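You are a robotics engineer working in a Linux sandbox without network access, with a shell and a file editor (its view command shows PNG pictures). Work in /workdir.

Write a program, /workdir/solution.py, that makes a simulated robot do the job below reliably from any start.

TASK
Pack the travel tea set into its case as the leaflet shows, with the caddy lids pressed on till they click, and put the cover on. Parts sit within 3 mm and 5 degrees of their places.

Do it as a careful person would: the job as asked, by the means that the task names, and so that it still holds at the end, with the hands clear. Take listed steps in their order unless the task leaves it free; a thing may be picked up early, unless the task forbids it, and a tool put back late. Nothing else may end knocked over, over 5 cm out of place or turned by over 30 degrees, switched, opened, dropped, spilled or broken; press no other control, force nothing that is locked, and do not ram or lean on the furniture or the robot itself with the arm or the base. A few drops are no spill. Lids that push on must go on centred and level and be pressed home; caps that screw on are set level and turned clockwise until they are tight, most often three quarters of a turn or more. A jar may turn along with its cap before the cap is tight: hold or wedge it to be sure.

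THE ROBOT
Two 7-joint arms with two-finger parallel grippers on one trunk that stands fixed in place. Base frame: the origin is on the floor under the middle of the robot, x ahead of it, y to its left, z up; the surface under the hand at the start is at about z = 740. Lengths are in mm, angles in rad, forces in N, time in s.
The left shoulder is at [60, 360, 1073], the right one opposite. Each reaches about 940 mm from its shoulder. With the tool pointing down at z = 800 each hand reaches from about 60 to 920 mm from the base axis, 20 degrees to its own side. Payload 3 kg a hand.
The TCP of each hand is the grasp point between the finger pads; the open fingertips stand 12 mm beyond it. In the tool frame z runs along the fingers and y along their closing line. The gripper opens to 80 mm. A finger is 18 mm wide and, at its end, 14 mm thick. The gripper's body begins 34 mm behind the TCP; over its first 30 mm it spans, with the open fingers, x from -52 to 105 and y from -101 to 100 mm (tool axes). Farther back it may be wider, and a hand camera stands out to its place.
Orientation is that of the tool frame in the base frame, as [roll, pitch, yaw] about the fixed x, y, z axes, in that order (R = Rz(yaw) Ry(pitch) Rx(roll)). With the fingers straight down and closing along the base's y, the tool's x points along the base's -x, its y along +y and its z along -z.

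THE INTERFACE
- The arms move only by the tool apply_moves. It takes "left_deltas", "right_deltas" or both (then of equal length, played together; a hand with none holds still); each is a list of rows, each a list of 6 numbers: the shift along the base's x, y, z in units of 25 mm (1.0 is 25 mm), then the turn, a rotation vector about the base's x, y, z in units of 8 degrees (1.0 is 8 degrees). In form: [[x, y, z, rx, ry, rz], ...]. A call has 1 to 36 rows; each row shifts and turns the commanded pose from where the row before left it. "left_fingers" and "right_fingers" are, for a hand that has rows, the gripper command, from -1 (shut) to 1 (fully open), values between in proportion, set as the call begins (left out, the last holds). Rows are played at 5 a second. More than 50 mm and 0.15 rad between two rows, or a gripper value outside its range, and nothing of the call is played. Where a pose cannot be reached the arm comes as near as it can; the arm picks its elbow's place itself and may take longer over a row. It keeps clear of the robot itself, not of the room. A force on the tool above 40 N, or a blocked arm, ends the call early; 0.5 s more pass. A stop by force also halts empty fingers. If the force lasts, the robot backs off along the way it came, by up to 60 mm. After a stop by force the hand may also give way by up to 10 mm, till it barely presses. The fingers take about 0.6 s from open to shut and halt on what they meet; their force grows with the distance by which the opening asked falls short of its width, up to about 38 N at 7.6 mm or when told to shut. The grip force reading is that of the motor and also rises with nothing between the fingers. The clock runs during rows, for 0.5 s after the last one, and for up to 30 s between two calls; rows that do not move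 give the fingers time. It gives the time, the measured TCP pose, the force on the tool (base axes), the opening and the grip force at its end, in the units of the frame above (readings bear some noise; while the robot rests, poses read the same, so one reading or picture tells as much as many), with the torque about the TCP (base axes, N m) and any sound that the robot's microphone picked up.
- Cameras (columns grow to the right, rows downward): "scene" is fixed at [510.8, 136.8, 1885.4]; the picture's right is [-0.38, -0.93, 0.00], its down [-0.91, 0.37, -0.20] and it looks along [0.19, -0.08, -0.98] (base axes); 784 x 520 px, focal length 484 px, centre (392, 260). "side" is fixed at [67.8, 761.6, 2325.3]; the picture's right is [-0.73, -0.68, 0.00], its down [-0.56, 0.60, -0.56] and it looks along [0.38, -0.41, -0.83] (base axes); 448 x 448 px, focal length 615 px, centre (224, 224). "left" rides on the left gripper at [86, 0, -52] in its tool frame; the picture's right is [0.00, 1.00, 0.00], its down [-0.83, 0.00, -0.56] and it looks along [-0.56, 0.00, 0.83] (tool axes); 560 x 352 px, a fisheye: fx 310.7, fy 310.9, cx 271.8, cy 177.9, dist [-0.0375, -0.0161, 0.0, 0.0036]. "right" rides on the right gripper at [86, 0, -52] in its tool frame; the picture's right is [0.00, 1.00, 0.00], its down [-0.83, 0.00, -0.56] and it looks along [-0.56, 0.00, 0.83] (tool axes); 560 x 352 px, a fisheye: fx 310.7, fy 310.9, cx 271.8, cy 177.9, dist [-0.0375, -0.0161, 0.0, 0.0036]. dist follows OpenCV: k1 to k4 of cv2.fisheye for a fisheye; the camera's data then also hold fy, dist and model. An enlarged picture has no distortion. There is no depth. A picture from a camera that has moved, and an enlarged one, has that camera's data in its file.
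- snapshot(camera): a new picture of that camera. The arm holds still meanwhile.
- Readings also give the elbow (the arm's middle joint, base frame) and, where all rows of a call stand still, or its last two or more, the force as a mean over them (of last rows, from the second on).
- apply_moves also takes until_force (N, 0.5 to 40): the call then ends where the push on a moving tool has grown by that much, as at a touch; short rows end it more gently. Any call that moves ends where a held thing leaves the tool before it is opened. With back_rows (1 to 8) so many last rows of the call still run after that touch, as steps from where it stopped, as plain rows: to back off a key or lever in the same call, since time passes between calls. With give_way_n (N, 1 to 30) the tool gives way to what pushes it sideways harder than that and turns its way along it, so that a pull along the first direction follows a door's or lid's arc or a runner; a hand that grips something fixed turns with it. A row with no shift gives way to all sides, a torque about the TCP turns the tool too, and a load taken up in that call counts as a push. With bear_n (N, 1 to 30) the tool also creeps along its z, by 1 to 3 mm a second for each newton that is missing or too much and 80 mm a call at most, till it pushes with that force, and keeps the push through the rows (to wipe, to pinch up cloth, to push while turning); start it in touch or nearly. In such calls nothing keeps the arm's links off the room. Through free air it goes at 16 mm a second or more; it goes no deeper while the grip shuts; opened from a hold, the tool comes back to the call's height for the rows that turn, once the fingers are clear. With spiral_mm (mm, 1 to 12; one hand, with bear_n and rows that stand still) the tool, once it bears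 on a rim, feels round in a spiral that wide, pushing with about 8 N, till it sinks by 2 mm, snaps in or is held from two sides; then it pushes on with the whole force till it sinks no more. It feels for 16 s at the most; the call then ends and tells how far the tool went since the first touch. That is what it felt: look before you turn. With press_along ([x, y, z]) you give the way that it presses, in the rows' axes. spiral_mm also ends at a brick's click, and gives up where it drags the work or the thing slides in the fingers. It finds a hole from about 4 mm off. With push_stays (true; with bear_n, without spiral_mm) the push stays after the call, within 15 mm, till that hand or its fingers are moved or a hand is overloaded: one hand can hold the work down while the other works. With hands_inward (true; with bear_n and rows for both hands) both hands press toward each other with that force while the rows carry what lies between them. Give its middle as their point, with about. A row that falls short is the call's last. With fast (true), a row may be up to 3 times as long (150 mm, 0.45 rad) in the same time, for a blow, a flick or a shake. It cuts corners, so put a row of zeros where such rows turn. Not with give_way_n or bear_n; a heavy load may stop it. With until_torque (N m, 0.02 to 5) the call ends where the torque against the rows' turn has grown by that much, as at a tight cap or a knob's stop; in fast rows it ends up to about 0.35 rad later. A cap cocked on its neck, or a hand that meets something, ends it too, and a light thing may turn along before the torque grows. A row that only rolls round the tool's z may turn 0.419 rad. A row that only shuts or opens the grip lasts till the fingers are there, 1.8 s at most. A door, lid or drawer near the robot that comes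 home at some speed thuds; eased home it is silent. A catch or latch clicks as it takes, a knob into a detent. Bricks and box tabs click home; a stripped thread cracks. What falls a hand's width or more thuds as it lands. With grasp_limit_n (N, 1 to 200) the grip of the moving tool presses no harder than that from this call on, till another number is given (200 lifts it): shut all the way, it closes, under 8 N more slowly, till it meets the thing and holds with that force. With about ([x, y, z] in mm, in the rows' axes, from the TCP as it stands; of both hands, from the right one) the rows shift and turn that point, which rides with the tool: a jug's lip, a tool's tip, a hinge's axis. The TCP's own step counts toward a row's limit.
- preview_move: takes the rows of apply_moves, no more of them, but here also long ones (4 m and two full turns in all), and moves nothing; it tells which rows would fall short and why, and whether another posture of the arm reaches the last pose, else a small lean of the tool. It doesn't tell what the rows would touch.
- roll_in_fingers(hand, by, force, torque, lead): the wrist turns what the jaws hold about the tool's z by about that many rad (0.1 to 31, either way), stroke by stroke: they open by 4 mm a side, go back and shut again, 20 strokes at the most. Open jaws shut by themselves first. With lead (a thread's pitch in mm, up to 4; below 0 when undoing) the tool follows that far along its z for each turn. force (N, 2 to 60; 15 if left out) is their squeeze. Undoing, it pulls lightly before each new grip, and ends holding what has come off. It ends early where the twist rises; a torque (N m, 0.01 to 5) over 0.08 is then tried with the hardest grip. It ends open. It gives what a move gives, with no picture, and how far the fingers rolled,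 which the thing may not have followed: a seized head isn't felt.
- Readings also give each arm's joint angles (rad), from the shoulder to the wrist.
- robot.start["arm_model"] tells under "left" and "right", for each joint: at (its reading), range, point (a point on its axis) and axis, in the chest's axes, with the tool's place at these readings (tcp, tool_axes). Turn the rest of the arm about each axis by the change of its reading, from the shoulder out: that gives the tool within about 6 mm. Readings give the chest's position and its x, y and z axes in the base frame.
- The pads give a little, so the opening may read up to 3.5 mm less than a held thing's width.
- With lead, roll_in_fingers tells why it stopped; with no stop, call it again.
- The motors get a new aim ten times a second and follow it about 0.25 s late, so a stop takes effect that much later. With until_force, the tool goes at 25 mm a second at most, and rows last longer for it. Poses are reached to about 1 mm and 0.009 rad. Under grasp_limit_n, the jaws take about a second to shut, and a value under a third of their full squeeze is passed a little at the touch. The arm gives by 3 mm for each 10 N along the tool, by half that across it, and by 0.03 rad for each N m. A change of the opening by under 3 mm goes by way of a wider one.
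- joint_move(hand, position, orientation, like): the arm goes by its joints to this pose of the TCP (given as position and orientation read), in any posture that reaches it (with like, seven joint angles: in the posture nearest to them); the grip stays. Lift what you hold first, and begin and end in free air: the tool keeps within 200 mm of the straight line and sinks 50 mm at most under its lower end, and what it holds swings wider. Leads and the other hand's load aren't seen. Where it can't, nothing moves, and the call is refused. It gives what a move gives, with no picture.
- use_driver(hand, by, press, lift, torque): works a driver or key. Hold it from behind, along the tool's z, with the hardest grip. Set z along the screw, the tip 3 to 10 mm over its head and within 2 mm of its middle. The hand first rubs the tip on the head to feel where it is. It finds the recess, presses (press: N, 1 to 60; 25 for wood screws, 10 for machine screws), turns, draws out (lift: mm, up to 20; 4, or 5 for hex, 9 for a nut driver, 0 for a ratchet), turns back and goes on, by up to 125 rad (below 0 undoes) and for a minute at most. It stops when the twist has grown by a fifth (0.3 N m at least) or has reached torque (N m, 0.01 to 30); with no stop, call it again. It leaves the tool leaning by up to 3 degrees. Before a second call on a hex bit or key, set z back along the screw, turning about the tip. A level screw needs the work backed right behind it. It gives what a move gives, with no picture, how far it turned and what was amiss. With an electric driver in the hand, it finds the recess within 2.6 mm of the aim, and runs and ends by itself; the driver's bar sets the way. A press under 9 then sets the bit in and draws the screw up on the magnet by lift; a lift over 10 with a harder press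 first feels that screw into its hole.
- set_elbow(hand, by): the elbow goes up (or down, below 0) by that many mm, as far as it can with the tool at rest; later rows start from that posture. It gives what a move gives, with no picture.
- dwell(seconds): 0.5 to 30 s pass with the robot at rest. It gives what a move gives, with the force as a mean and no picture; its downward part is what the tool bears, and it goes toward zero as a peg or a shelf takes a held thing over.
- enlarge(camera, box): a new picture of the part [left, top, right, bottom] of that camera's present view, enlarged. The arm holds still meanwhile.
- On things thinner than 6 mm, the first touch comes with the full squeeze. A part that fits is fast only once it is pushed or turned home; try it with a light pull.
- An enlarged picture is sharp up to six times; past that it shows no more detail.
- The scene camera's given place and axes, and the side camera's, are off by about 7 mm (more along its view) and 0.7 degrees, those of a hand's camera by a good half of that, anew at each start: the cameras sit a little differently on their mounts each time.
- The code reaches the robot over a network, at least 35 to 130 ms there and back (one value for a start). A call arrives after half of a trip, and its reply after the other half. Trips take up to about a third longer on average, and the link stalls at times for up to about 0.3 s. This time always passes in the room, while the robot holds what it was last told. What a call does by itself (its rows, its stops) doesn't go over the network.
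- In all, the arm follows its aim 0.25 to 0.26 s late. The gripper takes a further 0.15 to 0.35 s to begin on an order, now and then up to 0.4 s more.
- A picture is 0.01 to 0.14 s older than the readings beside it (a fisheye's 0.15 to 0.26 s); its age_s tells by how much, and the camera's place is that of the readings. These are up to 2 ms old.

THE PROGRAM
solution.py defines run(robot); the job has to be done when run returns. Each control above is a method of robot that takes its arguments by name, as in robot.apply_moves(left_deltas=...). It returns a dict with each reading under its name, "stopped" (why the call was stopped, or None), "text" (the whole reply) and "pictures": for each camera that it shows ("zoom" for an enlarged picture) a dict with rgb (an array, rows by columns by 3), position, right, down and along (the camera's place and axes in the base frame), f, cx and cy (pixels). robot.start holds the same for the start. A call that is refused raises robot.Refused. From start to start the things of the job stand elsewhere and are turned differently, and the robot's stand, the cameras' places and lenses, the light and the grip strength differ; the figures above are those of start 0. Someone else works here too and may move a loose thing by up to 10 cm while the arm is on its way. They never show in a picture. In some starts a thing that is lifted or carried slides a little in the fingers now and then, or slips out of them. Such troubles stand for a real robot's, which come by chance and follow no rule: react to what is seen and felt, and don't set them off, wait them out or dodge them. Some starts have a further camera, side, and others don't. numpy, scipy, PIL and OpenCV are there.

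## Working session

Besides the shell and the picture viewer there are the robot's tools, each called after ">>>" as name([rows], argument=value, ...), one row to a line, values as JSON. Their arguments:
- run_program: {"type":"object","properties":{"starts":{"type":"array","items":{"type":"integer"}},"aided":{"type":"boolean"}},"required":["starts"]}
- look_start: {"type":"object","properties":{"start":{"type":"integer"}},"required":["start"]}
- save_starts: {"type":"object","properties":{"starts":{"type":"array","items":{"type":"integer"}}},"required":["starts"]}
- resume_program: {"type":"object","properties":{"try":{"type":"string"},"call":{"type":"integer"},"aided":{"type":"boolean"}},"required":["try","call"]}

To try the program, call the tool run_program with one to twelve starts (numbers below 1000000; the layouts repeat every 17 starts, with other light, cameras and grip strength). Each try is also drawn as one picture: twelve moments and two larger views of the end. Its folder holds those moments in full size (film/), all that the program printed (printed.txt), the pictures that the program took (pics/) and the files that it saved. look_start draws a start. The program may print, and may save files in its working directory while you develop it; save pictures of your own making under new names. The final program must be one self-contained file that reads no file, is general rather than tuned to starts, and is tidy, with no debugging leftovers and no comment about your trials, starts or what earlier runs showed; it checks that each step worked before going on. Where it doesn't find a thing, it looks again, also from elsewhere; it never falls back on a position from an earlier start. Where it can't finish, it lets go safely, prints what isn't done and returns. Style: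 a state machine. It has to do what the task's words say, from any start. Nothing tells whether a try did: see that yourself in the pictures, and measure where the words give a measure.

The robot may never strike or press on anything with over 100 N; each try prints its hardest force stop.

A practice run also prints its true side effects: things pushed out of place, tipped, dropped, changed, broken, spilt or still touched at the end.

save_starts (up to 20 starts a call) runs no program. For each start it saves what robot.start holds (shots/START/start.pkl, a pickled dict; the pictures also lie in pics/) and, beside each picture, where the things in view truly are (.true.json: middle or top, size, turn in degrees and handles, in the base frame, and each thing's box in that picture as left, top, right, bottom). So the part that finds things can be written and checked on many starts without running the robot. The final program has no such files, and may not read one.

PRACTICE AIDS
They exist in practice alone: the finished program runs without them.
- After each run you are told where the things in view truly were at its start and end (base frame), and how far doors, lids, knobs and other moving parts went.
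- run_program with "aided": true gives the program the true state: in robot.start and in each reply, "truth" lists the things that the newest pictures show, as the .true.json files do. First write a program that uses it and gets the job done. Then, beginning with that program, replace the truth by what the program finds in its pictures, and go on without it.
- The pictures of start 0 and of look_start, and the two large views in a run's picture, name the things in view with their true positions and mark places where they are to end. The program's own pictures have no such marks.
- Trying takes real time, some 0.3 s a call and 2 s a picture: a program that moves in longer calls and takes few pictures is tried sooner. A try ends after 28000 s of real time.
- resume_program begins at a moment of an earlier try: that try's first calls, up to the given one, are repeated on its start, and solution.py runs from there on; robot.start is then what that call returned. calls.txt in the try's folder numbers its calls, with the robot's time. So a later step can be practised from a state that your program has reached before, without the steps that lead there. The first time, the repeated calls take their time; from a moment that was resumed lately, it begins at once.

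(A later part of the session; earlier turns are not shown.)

>>> run_program(starts=[121,122,123,124,125,126,127,128,129,130,131,132])

```text
start 121: the program ran to its end; ended at 903 s after 416 calls; force stops 0; side effects: none; picture: runs/029_start121/film.png
truly, at the start (base frame, mm): tea case middle [770.0, -52.0, 758.0], turned -88.0 degrees; small teapot middle [939.0, -234.0, 765.0], turned -77.0 degrees; tall infuser middle [904.0, -394.0, 761.0], turned -112.0 degrees; small teapot lid middle [827.0, -248.0, 753.0], turned -79.0 degrees; tea pitcher middle [806.0, -341.0, 769.0], turned -95.0 degrees; shallow strainer middle [823.0, -443.0, 753.0], turned -78.0 degrees; tasting cup middle [640.0, 170.0, 756.0], turned -96.0 degrees; tasting cup middle [677.0, 242.0, 756.0], turned -93.0 degrees; tasting cup middle [675.0, 338.0, 756.0], turned -105.0 degrees; tasting cup middle [761.0, 174.0, 756.0], turned -80.0 degrees; tasting cup middle [765.0, 255.0, 756.0], turned -89.0 degrees; tasting cup middle [753.0, 327.0, 756.0], turned -93.0 degrees; red tea caddy middle [717.0, -264.0, 769.0], turned -105.0 degrees; blue tea caddy middle [717.0, -356.0, 769.0], turned -93.0 degrees; tea scoop middle [705.0, -460.0, 749.0], turned 23.0 degrees; case cover middle [912.0, 264.0, 799.0], turned -89.0 degrees
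truly, at the end (base frame, mm): tea case middle [707.0, -38.0, 758.0], turned -88.0 degrees; small teapot middle [755.0, 30.0, 783.0], turned -86.0 degrees; tall infuser middle [756.0, 30.0, 795.0], turned -80.0 degrees; small teapot lid middle [756.0, 30.0, 824.0], turned -61.0 degrees; tea pitcher middle [759.0, -70.0, 787.0], turned -87.0 degrees; shallow strainer middle [759.0, -70.0, 811.0], turned -46.0 degrees; tasting cup middle [647.0, 58.0, 774.0], turned -104.0 degrees; tasting cup middle [650.0, -8.0, 774.0], turned -113.0 degrees; tasting cup middle [648.0, 58.0, 783.0], turned -133.0 degrees; tasting cup middle [651.0, -73.0, 774.0], turned -177.0 degrees; tasting cup middle [652.0, -74.0, 783.0], turned -124.0 degrees; tasting cup middle [650.0, -8.0, 783.0], turned -120.0 degrees; red tea caddy middle [761.0, -140.0, 787.0], turned -96.0 degrees; blue tea caddy middle [661.0, -143.0, 787.0], turned -76.0 degrees; tea scoop middle [701.0, -9.0, 778.0], turned 92.0 degrees; case cover middle [706.0, -39.0, 825.0], turned -88.0 degrees

start 122: the program ran to its end; ended at 727 s after 340 calls; force stops 0; side effects: none; picture: runs/029_start122/film.png
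truly, at the start (base frame, mm): tea case middle [768.0, -65.0, 758.0], turned -96.0 degrees; small teapot middle [955.0, -315.0, 765.0], turned -55.0 degrees; tall infuser middle [913.0, -472.0, 761.0], turned -73.0 degrees; small teapot lid middle [847.0, -285.0, 753.0], turned -96.0 degrees; tea pitcher middle [809.0, -369.0, 769.0], turned -107.0 degrees; shallow strainer middle [833.0, -465.0, 753.0], turned -88.0 degrees; tasting cup middle [652.0, 139.0, 756.0], turned -110.0 degrees; tasting cup middle [659.0, 250.0, 756.0], turned -91.0 degrees; tasting cup middle [672.0, 333.0, 756.0], turned -104.0 degrees; tasting cup middle [743.0, 160.0, 756.0], turned -85.0 degrees; tasting cup middle [760.0, 237.0, 756.0], turned -87.0 degrees; tasting cup middle [756.0, 328.0, 756.0], turned -110.0 degrees; red tea caddy middle [733.0, -258.0, 769.0], turned -98.0 degrees; blue tea caddy middle [730.0, -345.0, 769.0], turned -90.0 degrees; tea scoop middle [657.0, -444.0, 749.0], turned 19.0 degrees; case cover middle [925.0, 250.0, 799.0], turned -90.0 degrees
truly, at the end (base frame, mm): tea case middle [767.0, -66.0, 758.0], turned -96.0 degrees; small teapot middle [824.0, -5.0, 783.0], turned -96.0 degrees; tall infuser middle [824.0, -5.0, 795.0], turned -41.0 degrees; small teapot lid middle [824.0, -6.0, 824.0], turned -94.0 degrees; tea pitcher middle [812.0, -106.0, 787.0], turned -96.0 degrees; shallow strainer middle [813.0, -106.0, 811.0], turned -64.0 degrees; tasting cup middle [723.0, 38.0, 774.0], turned -117.0 degrees; tasting cup middle [707.0, -93.0, 774.0], turned -119.0 degrees; tasting cup middle [715.0, -28.0, 783.0], turned -133.0 degrees; tasting cup middle [708.0, -94.0, 783.0], turned -106.0 degrees; tasting cup middle [715.0, -27.0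, 774.0], turned -79.0 degrees; tasting cup middle [723.0, 37.0, 783.0], turned -132.0 degrees; red tea caddy middle [806.0, -175.0, 787.0], turned -97.0 degrees; blue tea caddy middle [706.0, -162.0, 787.0], turned -73.0 degrees; tea scoop middle [765.0, -35.0, 778.0], turned 84.0 degrees; case cover middle [766.0, -66.0, 825.0], turned -96.0 degrees

start 123: the program ran to its end; ended at 751 s after 366 calls; force stops 0; side effects: none; picture: runs/029_start123/film.png
truly, at the start (base frame, mm): tea case middle [785.0, -56.0, 758.0], turned -86.0 degrees; small teapot middle [922.0, -284.0, 765.0], turned -73.0 degrees; tall infuser middle [911.0, -405.0, 761.0], turned -117.0 degrees; small teapot lid middle [721.0, -254.0, 753.0], turned -77.0 degrees; tea pitcher middle [797.0, -353.0, 769.0], turned -95.0 degrees; shallow strainer middle [817.0, -497.0, 753.0], turned -61.0 degrees; tasting cup middle [628.0, 98.0, 756.0], turned -93.0 degrees; tasting cup middle [687.0, 192.0, 756.0], turned -84.0 degrees; tasting cup middle [675.0, 303.0, 756.0], turned -86.0 degrees; tasting cup middle [767.0, 167.0, 756.0], turned -97.0 degrees; tasting cup middle [771.0, 262.0, 756.0], turned -86.0 degrees; tasting cup middle [753.0, 353.0, 756.0], turned -76.0 degrees; red tea caddy middle [638.0, -214.0, 769.0], turned -100.0 degrees; blue tea caddy middle [716.0, -367.0, 769.0], turned -95.0 degrees; tea scoop middle [694.0, -484.0, 749.0], turned -9.0 degrees; case cover middle [925.0, 250.0, 799.0], turned -90.0 degrees
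truly, at the end (base frame, mm): tea case middle [785.0, -56.0, 758.0], turned -86.0 degrees; small teapot middle [831.0, 15.0, 783.0], turned -85.0 degrees; tall infuser middle [831.0, 15.0, 795.0], turned -86.0 degrees; small teapot lid middle [831.0, 14.0, 824.0], turned -111.0 degrees; tea pitcher middle [838.0, -86.0, 787.0], turned -86.0 degrees; shallow strainer middle [838.0, -86.0, 811.0], turned -34.0 degrees; tasting cup middle [723.0, 38.0, 774.0], turned -96.0 degrees; tasting cup middle [726.0, -28.0, 774.0], turned -111.0 degrees; tasting cup middle [724.0, 37.0, 783.0], turned -104.0 degrees; tasting cup middle [731.0, -94.0, 774.0], turned -175.0 degrees; tasting cup middle [732.0, -94.0, 783.0], turned -119.0 degrees; tasting cup middle [728.0, -28.0, 783.0], turned -108.0 degrees; red tea caddy middle [843.0, -155.0, 787.0], turned -103.0 degrees; blue tea caddy middle [744.0, -161.0, 787.0], turned -75.0 degrees; tea scoop middle [777.0, -26.0, 778.0], turned -86.0 degrees; case cover middle [784.0, -57.0, 825.0], turned -86.0 degrees

start 124: the program ran to its end; ended at 741 s after 357 calls; force stops 0; side effects: none; picture: runs/029_start124/film.png
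truly, at the start (base frame, mm): tea case middle [771.0, -59.0, 758.0], turned -82.0 degrees; small teapot middle [950.0, -256.0, 765.0], turned -72.0 degrees; tall infuser middle [945.0, -415.0, 761.0], turned -71.0 degrees; small teapot lid middle [796.0, -273.0, 753.0], turned -89.0 degrees; tea pitcher middle [833.0, -365.0, 769.0], turned -111.0 degrees; shallow strainer middle [819.0, -460.0, 753.0], turned -61.0 degrees; tasting cup middle [640.0, 171.0, 756.0], turned -98.0 degrees; tasting cup middle [701.0, 247.0, 756.0], turned -87.0 degrees; tasting cup middle [626.0, 365.0, 756.0], turned -83.0 degrees; tasting cup middle [748.0, 167.0, 756.0], turned -106.0 degrees; tasting cup middle [771.0, 246.0, 756.0], turned -90.0 degrees; tasting cup middle [740.0, 346.0, 756.0], turned -65.0 degrees; red tea caddy middle [710.0, -275.0, 769.0], turned -90.0 degrees; blue tea caddy middle [744.0, -362.0, 769.0], turned -106.0 degrees; tea scoop middle [680.0, -469.0, 749.0], turned -21.0 degrees; case cover middle [912.0, 259.0, 799.0], turned -89.0 degrees
truly, at the end (base frame, mm): tea case middle [771.0, -59.0, 758.0], turned -82.0 degrees; small teapot middle [812.0, 14.0, 783.0], turned -82.0 degrees; tall infuser middle [812.0, 14.0, 795.0], turned -83.0 degrees; small teapot lid middle [813.0, 15.0, 824.0], turned -88.0 degrees; tea pitcher middle [826.0, -86.0, 787.0], turned -82.0 degrees; shallow strainer middle [825.0, -86.0, 811.0], turned -39.0 degrees; tasting cup middle [702.0, 31.0, 774.0], turned -105.0 degrees; tasting cup middle [711.0, -36.0, 774.0], turned -109.0 degrees; tasting cup middle [720.0, -102.0, 783.0], turned -113.0 degrees; tasting cup middle [711.0, -35.0, 783.0], turned -129.0 degrees; tasting cup middle [720.0, -100.0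, 774.0], turned 165.0 degrees; tasting cup middle [701.0, 30.0, 783.0], turned -95.0 degrees; red tea caddy middle [835.0, -153.0, 787.0], turned -83.0 degrees; blue tea caddy middle [737.0, -167.0, 787.0], turned -91.0 degrees; tea scoop middle [763.0, -31.0, 778.0], turned 98.0 degrees; case cover middle [770.0, -60.0, 825.0], turned -82.0 degrees

start 125: the program ran to its end; ended at 699 s after 339 calls; force stops 0; side effects: none; picture: runs/029_start125/film.png
truly, at the start (base frame, mm): tea case middle [752.0, -69.0, 758.0], turned -95.0 degrees; small teapot middle [911.0, -231.0, 765.0], turned -95.0 degrees; tall infuser middle [920.0, -341.0, 761.0], turned -87.0 degrees; small teapot lid middle [827.0, -272.0, 753.0], turned -82.0 degrees; tea pitcher middle [815.0, -349.0, 769.0], turned -93.0 degrees; shallow strainer middle [872.0, -440.0, 753.0], turned -80.0 degrees; tasting cup middle [699.0, 165.0, 756.0], turned -87.0 degrees; tasting cup middle [647.0, 246.0, 756.0], turned -98.0 degrees; tasting cup middle [682.0, 332.0, 756.0], turned -74.0 degrees; tasting cup middle [780.0, 134.0, 756.0], turned -89.0 degrees; tasting cup middle [763.0, 243.0, 756.0], turned -87.0 degrees; tasting cup middle [767.0, 361.0, 756.0], turned -87.0 degrees; red tea caddy middle [753.0, -277.0, 769.0], turned -87.0 degrees; blue tea caddy middle [724.0, -368.0, 769.0], turned -102.0 degrees; tea scoop middle [663.0, -473.0, 749.0], turned 33.0 degrees; case cover middle [925.0, 250.0, 799.0], turned -90.0 degrees
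truly, at the end (base frame, mm): tea case middle [752.0, -69.0, 758.0], turned -95.0 degrees; small teapot middle [807.0, -6.0, 783.0], turned -94.0 degrees; tall infuser middle [807.0, -6.0, 795.0], turned -56.0 degrees; small teapot lid middle [807.0, -6.0, 824.0], turned -79.0 degrees; tea pitcher middle [798.0, -106.0, 787.0], turned -93.0 degrees; shallow strainer middle [798.0, -106.0, 811.0], turned -54.0 degrees; tasting cup middle [704.0, 32.0, 774.0], turned -100.0 degrees; tasting cup middle [699.0, -33.0, 774.0], turned -117.0 degrees; tasting cup middle [704.0, 33.0, 783.0], turned -101.0 degrees; tasting cup middle [694.0, -98.0, 783.0], turned -138.0 degrees; tasting cup middle [693.0, -97.0, 774.0], turned 171.0 degrees; tasting cup middle [699.0, -34.0, 783.0], turned -121.0 degrees; red tea caddy middle [794.0, -175.0, 787.0], turned -76.0 degrees; blue tea caddy middle [694.0, -167.0, 787.0], turned -84.0 degrees; tea scoop middle [749.0, -38.0, 778.0], turned 86.0 degrees; case cover middle [752.0, -69.0, 825.0], turned -94.0 degrees

start 126: the program ran to its end; ended at 1018 s after 424 calls; force stops 0; side effects: tset cup2 broken; picture: runs/029_start126/film.png
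truly, at the start (base frame, mm): tea case middle [774.0, -58.0, 758.0], turned -98.0 degrees; small teapot middle [922.0, -302.0, 765.0], turned -82.0 degrees; tall infuser middle [941.0, -447.0, 761.0], turned -124.0 degrees; small teapot lid middle [837.0, -279.0, 753.0], turned -95.0 degrees; tea pitcher middle [813.0, -371.0, 769.0], turned -107.0 degrees; shallow strainer middle [833.0, -469.0, 753.0], turned -112.0 degrees; tasting cup middle [661.0, 155.0, 756.0], turned -81.0 degrees; tasting cup middle [667.0, 241.0, 756.0], turned -78.0 degrees; tasting cup middle [634.0, 348.0, 756.0], turned -74.0 degrees; tasting cup middle [744.0, 161.0, 756.0], turned -100.0 degrees; tasting cup middle [771.0, 242.0, 756.0], turned -87.0 degrees; tasting cup middle [756.0, 354.0, 756.0], turned -82.0 degrees; red tea caddy middle [622.0, -191.0, 769.0], turned -85.0 degrees; blue tea caddy middle [758.0, -297.0, 769.0], turned -79.0 degrees; tea scoop middle [678.0, -452.0, 749.0], turned 9.0 degrees; case cover middle [918.0, 271.0, 799.0], turned -90.0 degrees
truly, at the end (base frame, mm): tea case middle [773.0, -60.0, 758.0], turned -98.0 degrees; small teapot middle [922.0, -302.0, 765.0], turned -82.0 degrees; tall infuser middle [941.0, -447.0, 761.0], turned -124.0 degrees; small teapot lid middle [837.0, -279.0, 753.0], turned -95.0 degrees; tea pitcher middle [813.0, -371.0, 769.0], turned -107.0 degrees; shallow strainer middle [833.0, -469.0, 753.0], turned -112.0 degrees; tasting cup middle [730.0, 44.0, 774.0], turned -89.0 degrees; tasting cup middle [713.0, -85.0, 774.0], turned -123.0 degrees; tasting cup middle [9298.0, 12994.0, -59985.0], turned -23.0 degrees; tasting cup middle [722.0, -21.0, 774.0], turned -115.0 degrees; tasting cup middle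 [722.0, -20.0, 783.0], turned -132.0 degrees; tasting cup middle [731.0, 44.0, 783.0], turned -104.0 degrees; red tea caddy middle [622.0, -191.0, 769.0], turned -85.0 degrees; blue tea caddy middle [758.0, -297.0, 769.0], turned -79.0 degrees; tea scoop middle [771.0, -28.0, 778.0], turned 83.0 degrees; case cover middle [918.0, 271.0, 799.0], turned -90.0 degrees

start 127: the program ran to its end; ended at 737 s after 362 calls; force stops 0; side effects: none; picture: runs/029_start127/film.png
truly, at the start (base frame, mm): tea case middle [715.0, -61.0, 758.0], turned -86.0 degrees; small teapot middle [929.0, -281.0, 765.0], turned -74.0 degrees; tall infuser middle [939.0, -466.0, 761.0], turned -116.0 degrees; small teapot lid middle [813.0, -254.0, 753.0], turned -90.0 degrees; tea pitcher middle [817.0, -346.0, 769.0], turned -75.0 degrees; shallow strainer middle [838.0, -444.0, 753.0], turned -106.0 degrees; tasting cup middle [647.0, 145.0, 756.0], turned -89.0 degrees; tasting cup middle [675.0, 244.0, 756.0], turned -78.0 degrees; tasting cup middle [630.0, 350.0, 756.0], turned -100.0 degrees; tasting cup middle [731.0, 156.0, 756.0], turned -79.0 degrees; tasting cup middle [752.0, 242.0, 756.0], turned -90.0 degrees; tasting cup middle [733.0, 335.0, 756.0], turned -106.0 degrees; red tea caddy middle [739.0, -282.0, 769.0], turned -98.0 degrees; blue tea caddy middle [744.0, -387.0, 769.0], turned -89.0 degrees; tea scoop middle [681.0, -474.0, 749.0], turned 38.0 degrees; case cover middle [912.0, 257.0, 799.0], turned -89.0 degrees
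truly, at the end (base frame, mm): tea case middle [715.0, -61.0, 758.0], turned -86.0 degrees; small teapot middle [760.0, 9.0, 783.0], turned -86.0 degrees; tall infuser middle [760.0, 9.0, 795.0], turned -141.0 degrees; small teapot lid middle [761.0, 9.0, 824.0], turned -72.0 degrees; tea pitcher middle [767.0, -91.0, 787.0], turned -85.0 degrees; shallow strainer middle [767.0, -91.0, 811.0], turned -80.0 degrees; tasting cup middle [657.0, -33.0, 774.0], turned -99.0 degrees; tasting cup middle [661.0, -100.0, 774.0], turned -127.0 degrees; tasting cup middle [657.0, -34.0, 783.0], turned -134.0 degrees; tasting cup middle [652.0, 32.0, 774.0], turned -91.0 degrees; tasting cup middle [662.0, -101.0, 783.0], turned -139.0 degrees; tasting cup middle [651.0, 33.0, 783.0], turned -132.0 degrees; red tea caddy middle [772.0, -159.0, 787.0], turned -87.0 degrees; blue tea caddy middle [671.0, -168.0, 787.0], turned -71.0 degrees; tea scoop middle [707.0, -31.0, 778.0], turned 94.0 degrees; case cover middle [715.0, -62.0, 825.0], turned -86.0 degrees

start 128: the program ran to its end; ended at 850 s after 419 calls; force stops 0; side effects: none; picture: runs/029_start128/film.png
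truly, at the start (base frame, mm): tea case middle [751.0, -62.0, 758.0], turned -84.0 degrees; small teapot middle [923.0, -284.0, 765.0], turned -101.0 degrees; tall infuser middle [920.0, -443.0, 761.0], turned -74.0 degrees; small teapot lid middle [825.0, -260.0, 753.0], turned -76.0 degrees; tea pitcher middle [814.0, -380.0, 769.0], turned -104.0 degrees; shallow strainer middle [809.0, -501.0, 753.0], turned -78.0 degrees; tasting cup middle [671.0, 146.0, 756.0], turned -75.0 degrees; tasting cup middle [645.0, 231.0, 756.0], turned -73.0 degrees; tasting cup middle [696.0, 330.0, 756.0], turned -76.0 degrees; tasting cup middle [765.0, 162.0, 756.0], turned -93.0 degrees; tasting cup middle [727.0, 246.0, 756.0], turned -88.0 degrees; tasting cup middle [778.0, 373.0, 756.0], turned -99.0 degrees; red tea caddy middle [748.0, -275.0, 769.0], turned -89.0 degrees; blue tea caddy middle [723.0, -363.0, 769.0], turned -83.0 degrees; tea scoop middle [670.0, -459.0, 749.0], turned -20.0 degrees; case cover middle [925.0, 250.0, 799.0], turned -90.0 degrees
truly, at the end (base frame, mm): tea case middle [751.0, -62.0, 758.0], turned -84.0 degrees; small teapot middle [794.0, 9.0, 783.0], turned -84.0 degrees; tall infuser middle [795.0, 9.0, 795.0], turned -38.0 degrees; small teapot lid middle [795.0, 10.0, 824.0], turned -63.0 degrees; tea pitcher middle [805.0, -90.0, 787.0], turned -84.0 degrees; shallow strainer middle [805.0, -90.0, 811.0], turned -51.0 degrees; tasting cup middle [685.0, 30.0, 774.0], turned -85.0 degrees; tasting cup middle [700.0, -101.0, 774.0], turned -98.0 degrees; tasting cup middle [692.0, -37.0, 783.0], turned -108.0 degrees; tasting cup middle [692.0, -37.0, 774.0], turned -117.0 degrees; tasting cup middle [686.0, 31.0, 783.0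], turned -105.0 degrees; tasting cup middle [699.0, -100.0, 783.0], turned -138.0 degrees; red tea caddy middle [810.0, -159.0, 787.0], turned -83.0 degrees; blue tea caddy middle [712.0, -169.0, 787.0], turned -62.0 degrees; tea scoop middle [743.0, -32.0, 778.0], turned 96.0 degrees; case cover middle [752.0, -63.0, 825.0], turned -84.0 degrees

start 129: the program ran to its end; ended at 931 s after 425 calls; force stops 0; side effects: none; picture: runs/029_start129/film.png
truly, at the start (base frame, mm): tea case middle [783.0, -74.0, 758.0], turned -91.0 degrees; small teapot middle [922.0, -313.0, 765.0], turned -70.0 degrees; tall infuser middle [901.0, -438.0, 761.0], turned -86.0 degrees; small teapot lid middle [825.0, -260.0, 753.0], turned -90.0 degrees; tea pitcher middle [813.0, -342.0, 769.0], turned -61.0 degrees; shallow strainer middle [815.0, -473.0, 753.0], turned -105.0 degrees; tasting cup middle [624.0, 105.0, 756.0], turned -90.0 degrees; tasting cup middle [659.0, 204.0, 756.0], turned -120.0 degrees; tasting cup middle [683.0, 336.0, 756.0], turned -63.0 degrees; tasting cup middle [742.0, 152.0, 756.0], turned -85.0 degrees; tasting cup middle [761.0, 245.0, 756.0], turned -105.0 degrees; tasting cup middle [767.0, 358.0, 756.0], turned -78.0 degrees; red tea caddy middle [635.0, -205.0, 769.0], turned -94.0 degrees; blue tea caddy middle [718.0, -269.0, 769.0], turned -112.0 degrees; tea scoop middle [680.0, -475.0, 749.0], turned 26.0 degrees; case cover middle [913.0, 241.0, 799.0], turned -91.0 degrees
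truly, at the end (base frame, mm): tea case middle [785.0, -75.0, 758.0], turned -93.0 degrees; small teapot middle [838.0, -10.0, 783.0], turned -92.0 degrees; tall infuser middle [839.0, -11.0, 795.0], turned -63.0 degrees; small teapot lid middle [839.0, -11.0, 824.0], turned -122.0 degrees; tea pitcher middle [832.0, -111.0, 787.0], turned -92.0 degrees; shallow strainer middle [832.0, -111.0, 811.0], turned -77.0 degrees; tasting cup middle [733.0, 26.0, 774.0], turned -93.0 degrees; tasting cup middle [726.0, -105.0, 774.0], turned -131.0 degrees; tasting cup middle [734.0, 26.0, 783.0], turned -87.0 degrees; tasting cup middle [731.0, -40.0, 774.0], turned -103.0 degrees; tasting cup middle [727.0, -106.0, 783.0], turned -145.0 degrees; tasting cup middle [731.0, -41.0, 783.0], turned -110.0 degrees; red tea caddy middle [830.0, -179.0, 787.0], turned -97.0 degrees; blue tea caddy middle [731.0, -174.0, 787.0], turned -107.0 degrees; tea scoop middle [782.0, -44.0, 778.0], turned 87.0 degrees; case cover middle [784.0, -75.0, 825.0], turned -93.0 degrees

start 130: the program ran to its end; ended at 780 s after 372 calls; force stops 0; side effects: none; picture: runs/029_start130/film.png
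truly, at the start (base frame, mm): tea case middle [763.0, -64.0, 758.0], turned -91.0 degrees; small teapot middle [948.0, -275.0, 765.0], turned -103.0 degrees; tall infuser middle [924.0, -434.0, 761.0], turned -83.0 degrees; small teapot lid middle [850.0, -279.0, 753.0], turned -113.0 degrees; tea pitcher middle [808.0, -368.0, 769.0], turned -115.0 degrees; shallow strainer middle [773.0, -506.0, 753.0], turned -79.0 degrees; tasting cup middle [669.0, 132.0, 756.0], turned -82.0 degrees; tasting cup middle [662.0, 224.0, 756.0], turned -110.0 degrees; tasting cup middle [662.0, 374.0, 756.0], turned -94.0 degrees; tasting cup middle [772.0, 148.0, 756.0], turned -105.0 degrees; tasting cup middle [766.0, 245.0, 756.0], turned -93.0 degrees; tasting cup middle [766.0, 375.0, 756.0], turned -77.0 degrees; red tea caddy middle [730.0, -269.0, 769.0], turned -98.0 degrees; blue tea caddy middle [725.0, -366.0, 769.0], turned -95.0 degrees; tea scoop middle [662.0, -476.0, 749.0], turned 27.0 degrees; case cover middle [925.0, 250.0, 799.0], turned -90.0 degrees
truly, at the end (base frame, mm): tea case middle [763.0, -64.0, 758.0], turned -91.0 degrees; small teapot middle [815.0, 1.0, 783.0], turned -92.0 degrees; tall infuser middle [816.0, 1.0, 795.0], turned -53.0 degrees; small teapot lid middle [817.0, 1.0, 824.0], turned -111.0 degrees; tea pitcher middle [812.0, -100.0, 787.0], turned -91.0 degrees; shallow strainer middle [813.0, -100.0, 811.0], turned -50.0 degrees; tasting cup middle [710.0, 35.0, 774.0], turned -86.0 degrees; tasting cup middle [709.0, -32.0, 774.0], turned -127.0 degrees; tasting cup middle [710.0, 35.0, 783.0], turned -127.0 degrees; tasting cup middle [707.0, -97.0, 783.0], turned -144.0 degrees; tasting cup middle [705.0, -96.0,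 774.0], turned 177.0 degrees; tasting cup middle [708.0, -33.0, 783.0], turned -108.0 degrees; red tea caddy middle [811.0, -169.0, 787.0], turned -92.0 degrees; blue tea caddy middle [712.0, -166.0, 787.0], turned -82.0 degrees; tea scoop middle [759.0, -35.0, 778.0], turned 88.0 degrees; case cover middle [762.0, -65.0, 825.0], turned -91.0 degrees

start 131: the program ran to its end; ended at 875 s after 423 calls; force stops 0; side effects: none; picture: runs/029_start131/film.png
truly, at the start (base frame, mm): tea case middle [759.0, -60.0, 758.0], turned -94.0 degrees; small teapot middle [941.0, -304.0, 765.0], turned -63.0 degrees; tall infuser middle [907.0, -450.0, 761.0], turned -80.0 degrees; small teapot lid middle [837.0, -249.0, 753.0], turned -94.0 degrees; tea pitcher middle [829.0, -346.0, 769.0], turned -115.0 degrees; shallow strainer middle [808.0, -464.0, 753.0], turned -75.0 degrees; tasting cup middle [652.0, 153.0, 756.0], turned -83.0 degrees; tasting cup middle [682.0, 260.0, 756.0], turned -92.0 degrees; tasting cup middle [649.0, 369.0, 756.0], turned -62.0 degrees; tasting cup middle [775.0, 165.0, 756.0], turned -107.0 degrees; tasting cup middle [774.0, 260.0, 756.0], turned -98.0 degrees; tasting cup middle [755.0, 339.0, 756.0], turned -101.0 degrees; red tea caddy middle [752.0, -251.0, 769.0], turned -87.0 degrees; blue tea caddy middle [721.0, -319.0, 769.0], turned -66.0 degrees; tea scoop middle [703.0, -453.0, 749.0], turned -1.0 degrees; case cover middle [925.0, 250.0, 799.0], turned -90.0 degrees
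truly, at the end (base frame, mm): tea case middle [759.0, -60.0, 758.0], turned -94.0 degrees; small teapot middle [813.0, 3.0, 783.0], turned -94.0 degrees; tall infuser middle [814.0, 3.0, 795.0], turned -58.0 degrees; small teapot lid middle [814.0, 4.0, 824.0], turned -90.0 degrees; tea pitcher middle [808.0, -97.0, 787.0], turned -93.0 degrees; shallow strainer middle [808.0, -97.0, 811.0], turned -48.0 degrees; tasting cup middle [700.0, -90.0, 774.0], turned -100.0 degrees; tasting cup middle [704.0, -25.0, 774.0], turned -111.0 degrees; tasting cup middle [704.0, -26.0, 783.0], turned -96.0 degrees; tasting cup middle [708.0, 42.0, 774.0], turned -118.0 degrees; tasting cup middle [702.0, -90.0, 783.0], turned -139.0 degrees; tasting cup middle [709.0, 41.0, 783.0], turned -127.0 degrees; red tea caddy middle [803.0, -167.0, 787.0], turned -84.0 degrees; blue tea caddy middle [703.0, -159.0, 787.0], turned -54.0 degrees; tea scoop middle [756.0, -30.0, 778.0], turned 87.0 degrees; case cover middle [759.0, -60.0, 825.0], turned -94.0 degrees

start 132: the program ran to its end; ended at 732 s after 353 calls; force stops 0; side effects: none; picture: runs/029_start132/film.png
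truly, at the start (base frame, mm): tea case middle [723.0, -63.0, 758.0], turned -82.0 degrees; small teapot middle [911.0, -251.0, 765.0], turned -83.0 degrees; tall infuser middle [936.0, -429.0, 761.0], turned -123.0 degrees; small teapot lid middle [827.0, -266.0, 753.0], turned -99.0 degrees; tea pitcher middle [802.0, -359.0, 769.0], turned -74.0 degrees; shallow strainer middle [809.0, -470.0, 753.0], turned -90.0 degrees; tasting cup middle [682.0, 165.0, 756.0], turned -64.0 degrees; tasting cup middle [661.0, 249.0, 756.0], turned -101.0 degrees; tasting cup middle [694.0, 370.0, 756.0], turned -73.0 degrees; tasting cup middle [763.0, 166.0, 756.0], turned -89.0 degrees; tasting cup middle [758.0, 248.0, 756.0], turned -95.0 degrees; tasting cup middle [785.0, 359.0, 756.0], turned -96.0 degrees; red tea caddy middle [744.0, -258.0, 769.0], turned -96.0 degrees; blue tea caddy middle [725.0, -352.0, 769.0], turned -98.0 degrees; tea scoop middle [709.0, -472.0, 749.0], turned 20.0 degrees; case cover middle [925.0, 250.0, 799.0], turned -90.0 degrees
truly, at the end (base frame, mm): tea case middle [723.0, -63.0, 758.0], turned -82.0 degrees; small teapot middle [763.0, 10.0, 783.0], turned -82.0 degrees; tall infuser middle [764.0, 10.0, 795.0], turned -166.0 degrees; small teapot lid middle [765.0, 10.0, 824.0], turned -75.0 degrees; tea pitcher middle [778.0, -88.0, 787.0], turned -82.0 degrees; shallow strainer middle [778.0, -89.0, 811.0], turned -59.0 degrees; tasting cup middle [655.0, 27.0, 774.0], turned -79.0 degrees; tasting cup middle [663.0, -40.0, 774.0], turned -124.0 degrees; tasting cup middle [655.0, 26.0, 783.0], turned -103.0 degrees; tasting cup middle [664.0, -39.0, 783.0], turned -119.0 degrees; tasting cup middle [673.0, -105.0, 774.0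], turned -177.0 degrees; tasting cup middle [673.0, -105.0, 783.0], turned -132.0 degrees; red tea caddy middle [788.0, -157.0, 787.0], turned -89.0 degrees; blue tea caddy middle [687.0, -170.0, 787.0], turned -75.0 degrees; tea scoop middle [714.0, -34.0, 778.0], turned 98.0 degrees; case cover middle [723.0, -64.0, 825.0], turned -82.0 degrees
```

```bash
cd /workdir; cat dev/lg.sh; for n in 121 122 123 124 125 126 127 128 129 130 131 132; do echo "== $n"; grep -E "^##|TUG|DRAG|PUSH|Traceback" runs/029_start$n/log.txt | grep -v -E "^## [a-z 0-9]+ \[.* m0\.[0-9]+ $|^## inspect True|The tea set is packed" | cut -c1-150 | head -14; done
```

```text
#!/bin/bash
# short log: troubles and results
for d in "$@"; do echo "== $d"; grep -E '^##|Error|Traceback' /workdir/runs/$d/log.txt | cut -c4-${W:-130}; done
== 121
## calibrate: the right camera's views of the case do not agree
## held f018_carry_cup m0.90 [-1.3 -4.2 -1.7] [-2.4  0.8  0. ]
TUG 
## carry: the left arm stopped in row 10 (left hand): the held thing left the tool; the commanded pose is now the measured one
== 122
## spiral
== 123
== 124
TUG 
== 125
## held f079_carry_infuser m0.80 [ 2.2  1.3 -0.5] [ 0.  -0.1 -0. ]
== 126
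## spiral
## carry: the left arm stopped in row 8 (left hand): the held thing left the tool; the commanded pose is now the measured one
## choose: the upper cup 3 is not in sight
## choose: the upper cup 3 is not in sight
## choose: the upper cup 3 is not in sight
## choose: the upper cup 3 is not in sight
## choose: the upper cup 3 is not in sight
## choose: the upper cup 3 is not in sight
## choose: the upper cup 3 is not in sight
## choose: the upper cup 3 is not in sight
## Not done: upper cup 3, blue caddy, red caddy, lid of the blue caddy, lid of the red caddy, pitcher, teapot, strainer, infuser, teapot lid, cover
== 127
== 128
## upper cup 3 [0.2 2.4 0. ] 0.0 45.0 m0.79 CORRECT
## approach: the caddy lid is not where it was
== 129
## calibrate: the cork is not where it was seen
  plan right case at[845.  -76.4 740.2] to[785.  -76.4 740.2] lean0>0 cost0.7 TUG grasp[  1.  -56.4  37.1] open49.0 cpu0.2
TUG 
## tug: the case did not slide freely
  plan right case at[837.  -76.2 740.2] to[787.  -76.2 740.2] lean0>0 cost0.6 TUG grasp[  1. -56.  36.] open49.0 cpu0.1
TUG 
## tug: the case did not slide freely
  plan right case at[814.3 -75.6 740.2] to[784.3 -75.6 740.2] lean0>0 cost0.5 TUG grasp[  1. -56.  36.] open49.0 cpu0.2
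TUG 
== 130
## approach: the cup is not where it was
TUG 
## held f083_carry_infuser m0.75 [ 2.5  1.6 -0.5] [-0.  0. -0.]
== 131
## carry: the right arm stopped in row 7 (right hand): the held thing left the tool; the commanded pose is now the measured one
## approach: the cup is not where it was
## held f086_carry_infuser m0.83 [ 1.   1.5 -0.9] [-1.   3.4  0. ]
== 132
```

```bash
cd /workdir && grep -n "^##" runs/029_start126/log.txt | head -12 | cut -c1-150; L=$(grep -n "^## carry\|^## seat\|^## approach\|^## grasp" runs/029_start126/log.txt | head -1 | cut -d: -f1); sed -n "$((L-22)),$((L+45))p" runs/029_start126/log.txt | cut -c1-260
```

```text
53:## spiral
60:## scoop [-0.8 -0.9  0. ] 0.0 -180.0 m0.66 
91:## lower cup 1 [ 0.4 -0.2  0. ] 0.0 89.7 m0.84 
118:## lower cup 2 [0.9 0.3 0. ] 0.0 82.6 m0.72 
143:## lower cup 3 [-1. -0.  0.] 0.0 52.4 m0.71 
172:## upper cup 1 [0.3 1.1 0. ] 0.0 75.0 m0.82 
185:## carry: the left arm stopped in row 8 (left hand): the held thing left the tool; the commanded pose is now the measured one
244:## upper cup 2 [-1.1  0.   0. ] 0.0 52.4 m0.78 
246:## choose: the upper cup 3 is not in sight
271:## choose: the upper cup 3 is not in sight
295:## choose: the upper cup 3 is not in sight
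319:## choose: the upper cup 3 is not in sight
  c123 t283.8 l n2 d[-0.4  0.5 -0. ] -> [729.1  44.2 806. ] ytl[-52.6  -0.3  -0. ] F[ 0.3 -0.3 -1.2] w52.5 g18.1 j[0.3, 0.9, 0.2]   
  c124 t284.7 l n2 d[0.7 0.3 0.2] -> [729.   44.2 805.9] ytl[-52.6  -0.3  -0. ] F[ 1.4 -0.9 -0.2] w52.5 g18.1 j[0.3, 0.9, 0.2]   
  c125 t285.9 l n3 d[ 0.   0.  -5.2] -> [730.5  44.8 803.4] ytl[-52.6  -0.4  -0.1] F[-0.7  0.1  3.6] w52.5 g18.1 j[0.3, 1.0, 0.2] {'until_force': 6.0}  
RELEASE upper cup 1
  c126 t287.7 l n4 d[0. 0. 0.] -> [730.5  45.  801. ] ytl[-52.6  -0.1   0.3] F[ 0.  -0.2  0. ] w58.7 g0.0 j[0.3, 1.0, 0.2] {'left_fingers': 0.4525000000000001}  
  c127 t289.3 l n5 d[ 0.   0.  43.1] -> [730.7  45.4 843.1] ytl[-52.6  -0.1   0.3] F[-0.7 -0.2  0.3] w58.7 g0.1 j[0.3, 0.9, 0.2]   
VERIFY upper cup 1
  f026_verify_case c128 ok=True m0.94 at[772.4 -59.6 740.1] yaw-97.32 lean0.0 moved[-0.5  0.2 -0. ] [0. 0. 0.]
  f027_verify_cup c128 ok=True m0.82 at[730.4  44.3 767.1] yaw-22.36 lean0.0 moved[ 0.5 -0.2  0. ] [-0. -0. -0.]
## upper cup 1 [0.3 1.1 0. ] 0.0 75.0 m0.82 
CHOOSE upper cup 1
  plan left cup at[634.8 347.3 740.1] to[720.9 -20.7 767.1] lean0>0 cost1.2 LIFT grasp[ 0.  0. 37.] open67.0 cpu0.5
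APPROACH upper cup 2
  c129 t294.0 l n13 d[-95.9 301.9 -26. ] -> [634.2 347.  818.2] ytl[-37.4   0.1  -0.5] F[-0.3 -0.4 -0.3] w66.4 g0.0 j[-0.1, 0.5, 0.1] {'left_fingers': 0.675}  
  f028_approach_cup c130 ok=True m0.81 at[633.7 347.8 740.1] yaw-0.00 lean0.0 moved[-1.1  0.5  0. ] [-0. -0. -0.]
GRASP upper cup 2
  c131 t295.2 l n2 d[ -0.5   0.8 -30.1] -> [633.9 348.2 788.5] ytl[-37.4  -0.1   0.2] F[-0.8  0.2 -0.1] w66.4 g0.1 j[-0.1, 0.6, 0.1]   
  c132 t296.4 l n3 d[ -0.2  -0.4 -11.4] -> [633.5 347.  776.1] ytl[-37.9   0.    0.1] F[ 0.1  0.1 -0.4] w66.4 g0.0 j[-0.1, 0.6, 0.1] {'until_force': 7.0}  
  c133 t297.4 l n2 d[0.2 0.8 1. ] -> [633.7 348.3 777.3] ytl[-37.9   0.    0.1] F[-1.  -0.2 -0.3] w66.4 g0.0 j[-0.1, 0.6, 0.1]   
  c134 t299.8 l n6 d[0. 0. 0.] -> [633.6 348.2 777.2] ytl[-37.9   0.    0.1] F[0.2 1.  0.2] w52.9 g18.3 j[-0.1, 0.6, 0.1] {'grasp_limit_n': 20.0, 'left_fingers': -1.0}  
CARRY upper cup 2
  c135 t302.1 l n22 d[  87.6 -368.4   60.8] -> [649.7 279.7 850.1] ytl[-43.1   0.1  -0.4] F[ 0.3 -2.2  0.1] w13.5 g0.1 j[-0.0, 0.5, 0.2]  STOP row 8 (left hand): the held thing left the tool; the commanded po ['heard: crash']
## carry: the left arm stopped in row 8 (left hand): the held thing left the tool; the commanded pose is now the measured one
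RECOVER upper cup 2
  c136 t303.6 l n5 d[ 0.  0. 60.] -> [649.3 283.3 909.7] ytl[-42.9  -0.   -0.3] F[-0.2 -0.1 -1.1] w0.0 g10.7 j[-0.0, 0.4, 0.2]   
SURVEY upper cup 2
  c137 t306.6 l n9 d[50.8 76.9 93.3] -> [ 699.6  358.7 1003.5] ytl[-0.1 -0.   0.2] F[-0.6 -0.5 -0.6] w79.8 g0.0 j[-0.0, 0.3, 0.0] {'left_fingers': 1.0}  
  c138 t308.9 l n1 d[0. 0. 0.] -> [ 409.8  430.  1032.8] ytl[-0.1 -0.3  0.1] F[-0.1 -0.9 -0.5] w79.8 g0.2 j[-0.1, -0.6, -0.1] {'hand': 'left', 'position': [410.1, 430.2, 1033.0], 'like': [0.0, 0.0, 0.0, 2.2, 0.0, 0.9, 0.0], 'orientation': [3.141592653589793, 0
  f029_survey_case cNone ok=True m0.99 at[773.  -60.1 740.1] yaw-97.66 lean0.0 moved[ 0.6 -0.5  0. ] [-0.  -0.  -0.3]
  cover [919.  270.1 740.1] 90 m0.85; teapot [ 921.3 -303.2  740.1] -82 m0.93; pitcher [ 812.3 -371.5  740.1] -108 m0.89; strainer [ 832.2 -469.   740.1] -0 m0.86; infuser [ 939.8 -446.8  740.1] -0 m0.79; blue caddy [ 757.5 -297.1  740.1] 0 m0.77; red caddy [ 
LOCATE upper cup 2
  c145 t327.4 l n1 d[0. 0. 0.] -> [ 700.4  360.1 1002.7] ytl[0.1 0.  0.1] F[-0.5  0.4 -0.4] w79.8 g0.0 j[-0.0, 0.3, 0.0] {'hand': 'left', 'position': [700.1, 360.2, 1003.0], 'like': [0.0, 0.0, 0.0, 2.2, 0.0, 0.9, 0.0], 'orientation': [3.141592653589793, 0.0, 3
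  c146 t335.3 l n36 d[  73.9 -420.4  -72.1] -> [774.9 -60.1 931.2] ytl[-190.7   18.2   -0.3] F[0.2 0.8 0.2] w79.8 g0.1 j[0.3, 1.0, 0.5] {'left_fingers': 1.0}  
  c147 t336.1 l n1 d[0. 0. 0.] -> [775.  -59.9 931.4] ytl[-190.6   18.2   -0.2] F[-0.4 -0.3  0.2] w79.8 g0.1 j[0.3, 1.0, 0.5] {'left_fingers': 1.0}  
  c149 t343.4 l n33 d[-52.   42.6  16. ] -> [722.4 -16.8 947.2] ytl[-40.5  -0.1   0.2] F[-0.1  1.1 -0.7] w79.8 g0.0 j[0.4, 0.8, 0.2] {'left_fingers': 1.0}  
  f030_locate_case c148 ok=True m0.97 at[772.9 -60.  740.1] yaw-97.47 lean0.0 moved[-0.2  0.1 -0. ] [-0.   0.   0.2]
  c151 t348.3 l n15 d[-57.9 395.1  79.3] -> [ 665.6  378.4 1025.7] ytl[ 1.7 14.7 -0.3] F[0.6 0.1 0.1] w79.8 g0.1 j[0.0, 0.4, -0.1] {'left_fingers': 1.0}  
  c153 t351.2 l n8 d[139.6 -36.1  -9.7] -> [ 804.8  341.9 1016.5] ytl[-1.   7.   0.3] F[0.1 0.3 1.3] w79.8 g0.1 j[0.0, 0.8, -0.0] {'left_fingers': 1.0}  
  c155 t354.8 l n11 d[ -61.2 -241.5   -7.8] -> [ 743.2  101.1 1009.3] ytl[-20.8   3.3  -0.1] F[-0.1  1.  -0.1] w79.8 g0.1 j[0.3, 0.7, 0.1] {'left_fingers': 1.0}  
  c157 t358.5 l n9 d[-43.1 259.1  -6.3] -> [ 700.3  359.4 1001.5] ytl[-0.1 -0.1 -0.2] F[ 0.3  0.1 -0.8] w79.8 g0.2 j[0.1, 0.3, -0.1] {'left_fingers': 1.0}  
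  c158 t360.8 l n1 d[0. 0. 0.] -> [ 410.3  429.6 1033. ] ytl[-0.2 -0.  -0.1] F[-0.5  0.1  0.5] w79.8 g0.1 j[-0.1, -0.6, -0.1] {'hand': 'left', 'position': [410.1, 430.2, 1033.0], 'like': [0.0, 0.0, 0.0, 2.2, 0.0, 0.9, 0.0], 'orientation': [3.141592653589793, 0
  c159 t363.2 r n1 d[0. 0. 0.] -> [ 700.  -359.8 1002.6] ytl[-0.   0.2  0.1] F[-0.5 -0.7 -0.3] w79.9 g0.0 j[0.0, 0.3, -0.0] {'hand': 'right', 'position': [700.1, -359.8, 1003.0], 'like': [0.0, 0.0, 0.0, 2.2, 0.0, 0.9, 0.0], 'orientation': [3.141592653589793, 0
  c160 t365.0 r n6 d[-35.5 -18.5  23.9] -> [ 665.1 -377.7 1026.3] ytl[-1.8 14.7 -0.1] F[ 0.4 -0.6  0. ] w79.9 g0.1 j[-0.0, 0.4, -0.0] {'right_fingers': 1.0}  
  c162 t368.3 r n8 d[140.1  35.5 -10.3] -> [ 806.1 -342.  1015.6] ytl[ 1.4  7.  -0.1] F[-0.3 -0.5 -0.4] w79.9 g0.0 j[0.0, 0.8, -0.0] {'right_fingers': 1.0}  
  c164 t372.6 r n11 d[-62.5 241.6  -6.9] -> [ 742.9 -102.1 1008.5] ytl[20.8  3.2  0. ] F[ 0.   0.5 -0.1] w79.9 g0.1 j[0.3, 0.7, 0.1] {'right_fingers': 1.0}  
  LOCATED missing ['cup'] odd []
CHOOSE upper cup 2
  plan left cup at[771.4 241.2 740.1] to[721.5 -21.  767.1] lean0>0 cost1.5 LIFT grasp[-0.4  0.1 38.1] open67.0 cpu0.2
APPROACH upper cup 2
  c166 t376.0 r n9 d[ -42.8 -257.7   -5.5] -> [ 699.1 -358.7 1003.7] ytl[ 0.4 -0.2  0.3] F[ 0.   0.2 -0.3] w79.9 g0.0 j[0.0, 0.3, -0.0] {'right_fingers': 1.0}  
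  c167 t378.3 r n1 d[0. 0. 0.] -> [ 409.6 -429.9 1033.4] ytl[-0.1 -0.1 -0.3] F[-0.2 -0.1  0. ] w79.9 g0.1 j[-0.1, -0.6, -0.1] {'hand': 'right', 'position': [410.1, -429.8, 1033.0], 'like': [0.0, 0.0, 0.0, 2.2, 0.0, 0.9, 0.0], 'orientation': [3.141592653589793,
  c168 t381.3 l n1 d[0. 0. 0.] -> [ 699.8  360.  1003.7] ytl[-0.1  0.1 -0.1] F[-0.3 -0.1  0.2] w79.8 g0.2 j[0.0, 0.3, -0.0] {'hand': 'left', 'position': [700.1, 360.2, 1003.0], 'like': [0.0, 0.0, 0.0, 2.2, 0.0, 0.9, 0.0], 'orientation': [3.141592653589793, 0.0
  c169 t384.7 l n10 d[  71.2 -118.6 -186.6] -> [770.9 242.3 816.7] ytl[-14.7  -8.2  -0.1] F[ 0.4 -0.4 -0.8] w67.0 g0.0 j[0.1, 0.8, 0.1] {'left_fingers': 0.675}  
  f031_approach_cup c170 ok=True m0.72 at[770.3 241.9 740.1] yaw-0.00 lean0.0 moved[-1.1  0.6  0. ] [-0. -0. -0.]
GRASP upper cup 2
  c171 t386.2 l n2 d[ -1.   -0.3 -28.6] -> [769.1 241.7 788. ] ytl[-15.3  -7.7   0.3] F[-0.3  0.2  0.5] w67.0 g0.2 j[0.1, 0.8, 0.1]   
  c172 t387.2 l n2 d[0.8 0.3 0.1] -> [770.1 242.5 788.5] ytl[-15.3  -7.7   0.3] F[-0.2 -0.2  0.3] w67.0 g0.2 j[0.1, 0.9, 0.1]   
  c173 t388.5 l n3 d[ -0.2  -0.5 -10.2] -> [770.3 241.  778.7] ytl[-14.7  -8.2  -0.1] F[-0.1  0.8  0.7] w67.0 g0.0 j[0.1, 0.9, 0.1] {'until_force': 7.0}  
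  c174 t389.5 l n2 d[-0.4  1.  -0.4] -> [770.4 242.5 777.2] ytl[-14.7  -8.2  -0.1] F[-0.3 -0.2 -0.1] w67.0 g0.0 j[0.1, 0.9, 0.1]   
  c175 t390.6 l n2 d[-0.5 -0.5  1.1] -> [770.3 242.2 778.6] ytl[-14.7  -8.2  -0.1] F[-1.1  1.   0.6] w67.0 g0.0 j[0.1, 0.9, 0.1]   
  c176 t393.1 l n6 d[0. 0. 0.] -> [770.3 242.3 778.5] ytl[-14.7  -8.2  -0.1] F[-0.1 -0.6  0.3] w52.4 g18.2 j[0.1, 0.9, 0.1] {'grasp_limit_n': 20.0, 'left_fingers': -1.0}  
CARRY upper cup 2
  c177 t397.3 l n17 d[ -48.6 -263.    60.4] -> [722.7 -20.8 839.2] ytl[-59.5  -8.2  -0.2] F[ 0.9 -0.3  0.5] w52.4 g18.2 j[0.3, 0.9, 0.3]   
  f032_carry_cup c178 HELD m0.86 at[722.7 -21.3 800.2] yaw-44.82 lean0.2 moved[ 0.2 -0.2 -0.5] [ 0.2  0.1 -0. ]
  f033_carry_case c178 ok=True m0.88 at[772.6 -59.8 740.1] yaw-97.39 lean0.0 moved[-0.2  0.2 -0. ] [-0.   0.   0.1]
  f034_carry_cup c178 ok=True m0.74 at[721.7 -21.6 758.1] yaw-14.75 lean0.0 moved[0.3 0.2 0. ] [-0. -0. -0.]
SEAT upper cup 2
  c179 t400.6 l n3 d[ -1.6   0.5 -21.1] -> [720.3 -21.7 817.6] ytl[-60.1  -8.5   0.1] F[ 0.5  0.7 -0.7] w52.4 g18.3 j[0.3, 1.0, 0.3] {'until_force': 8.0}  
```

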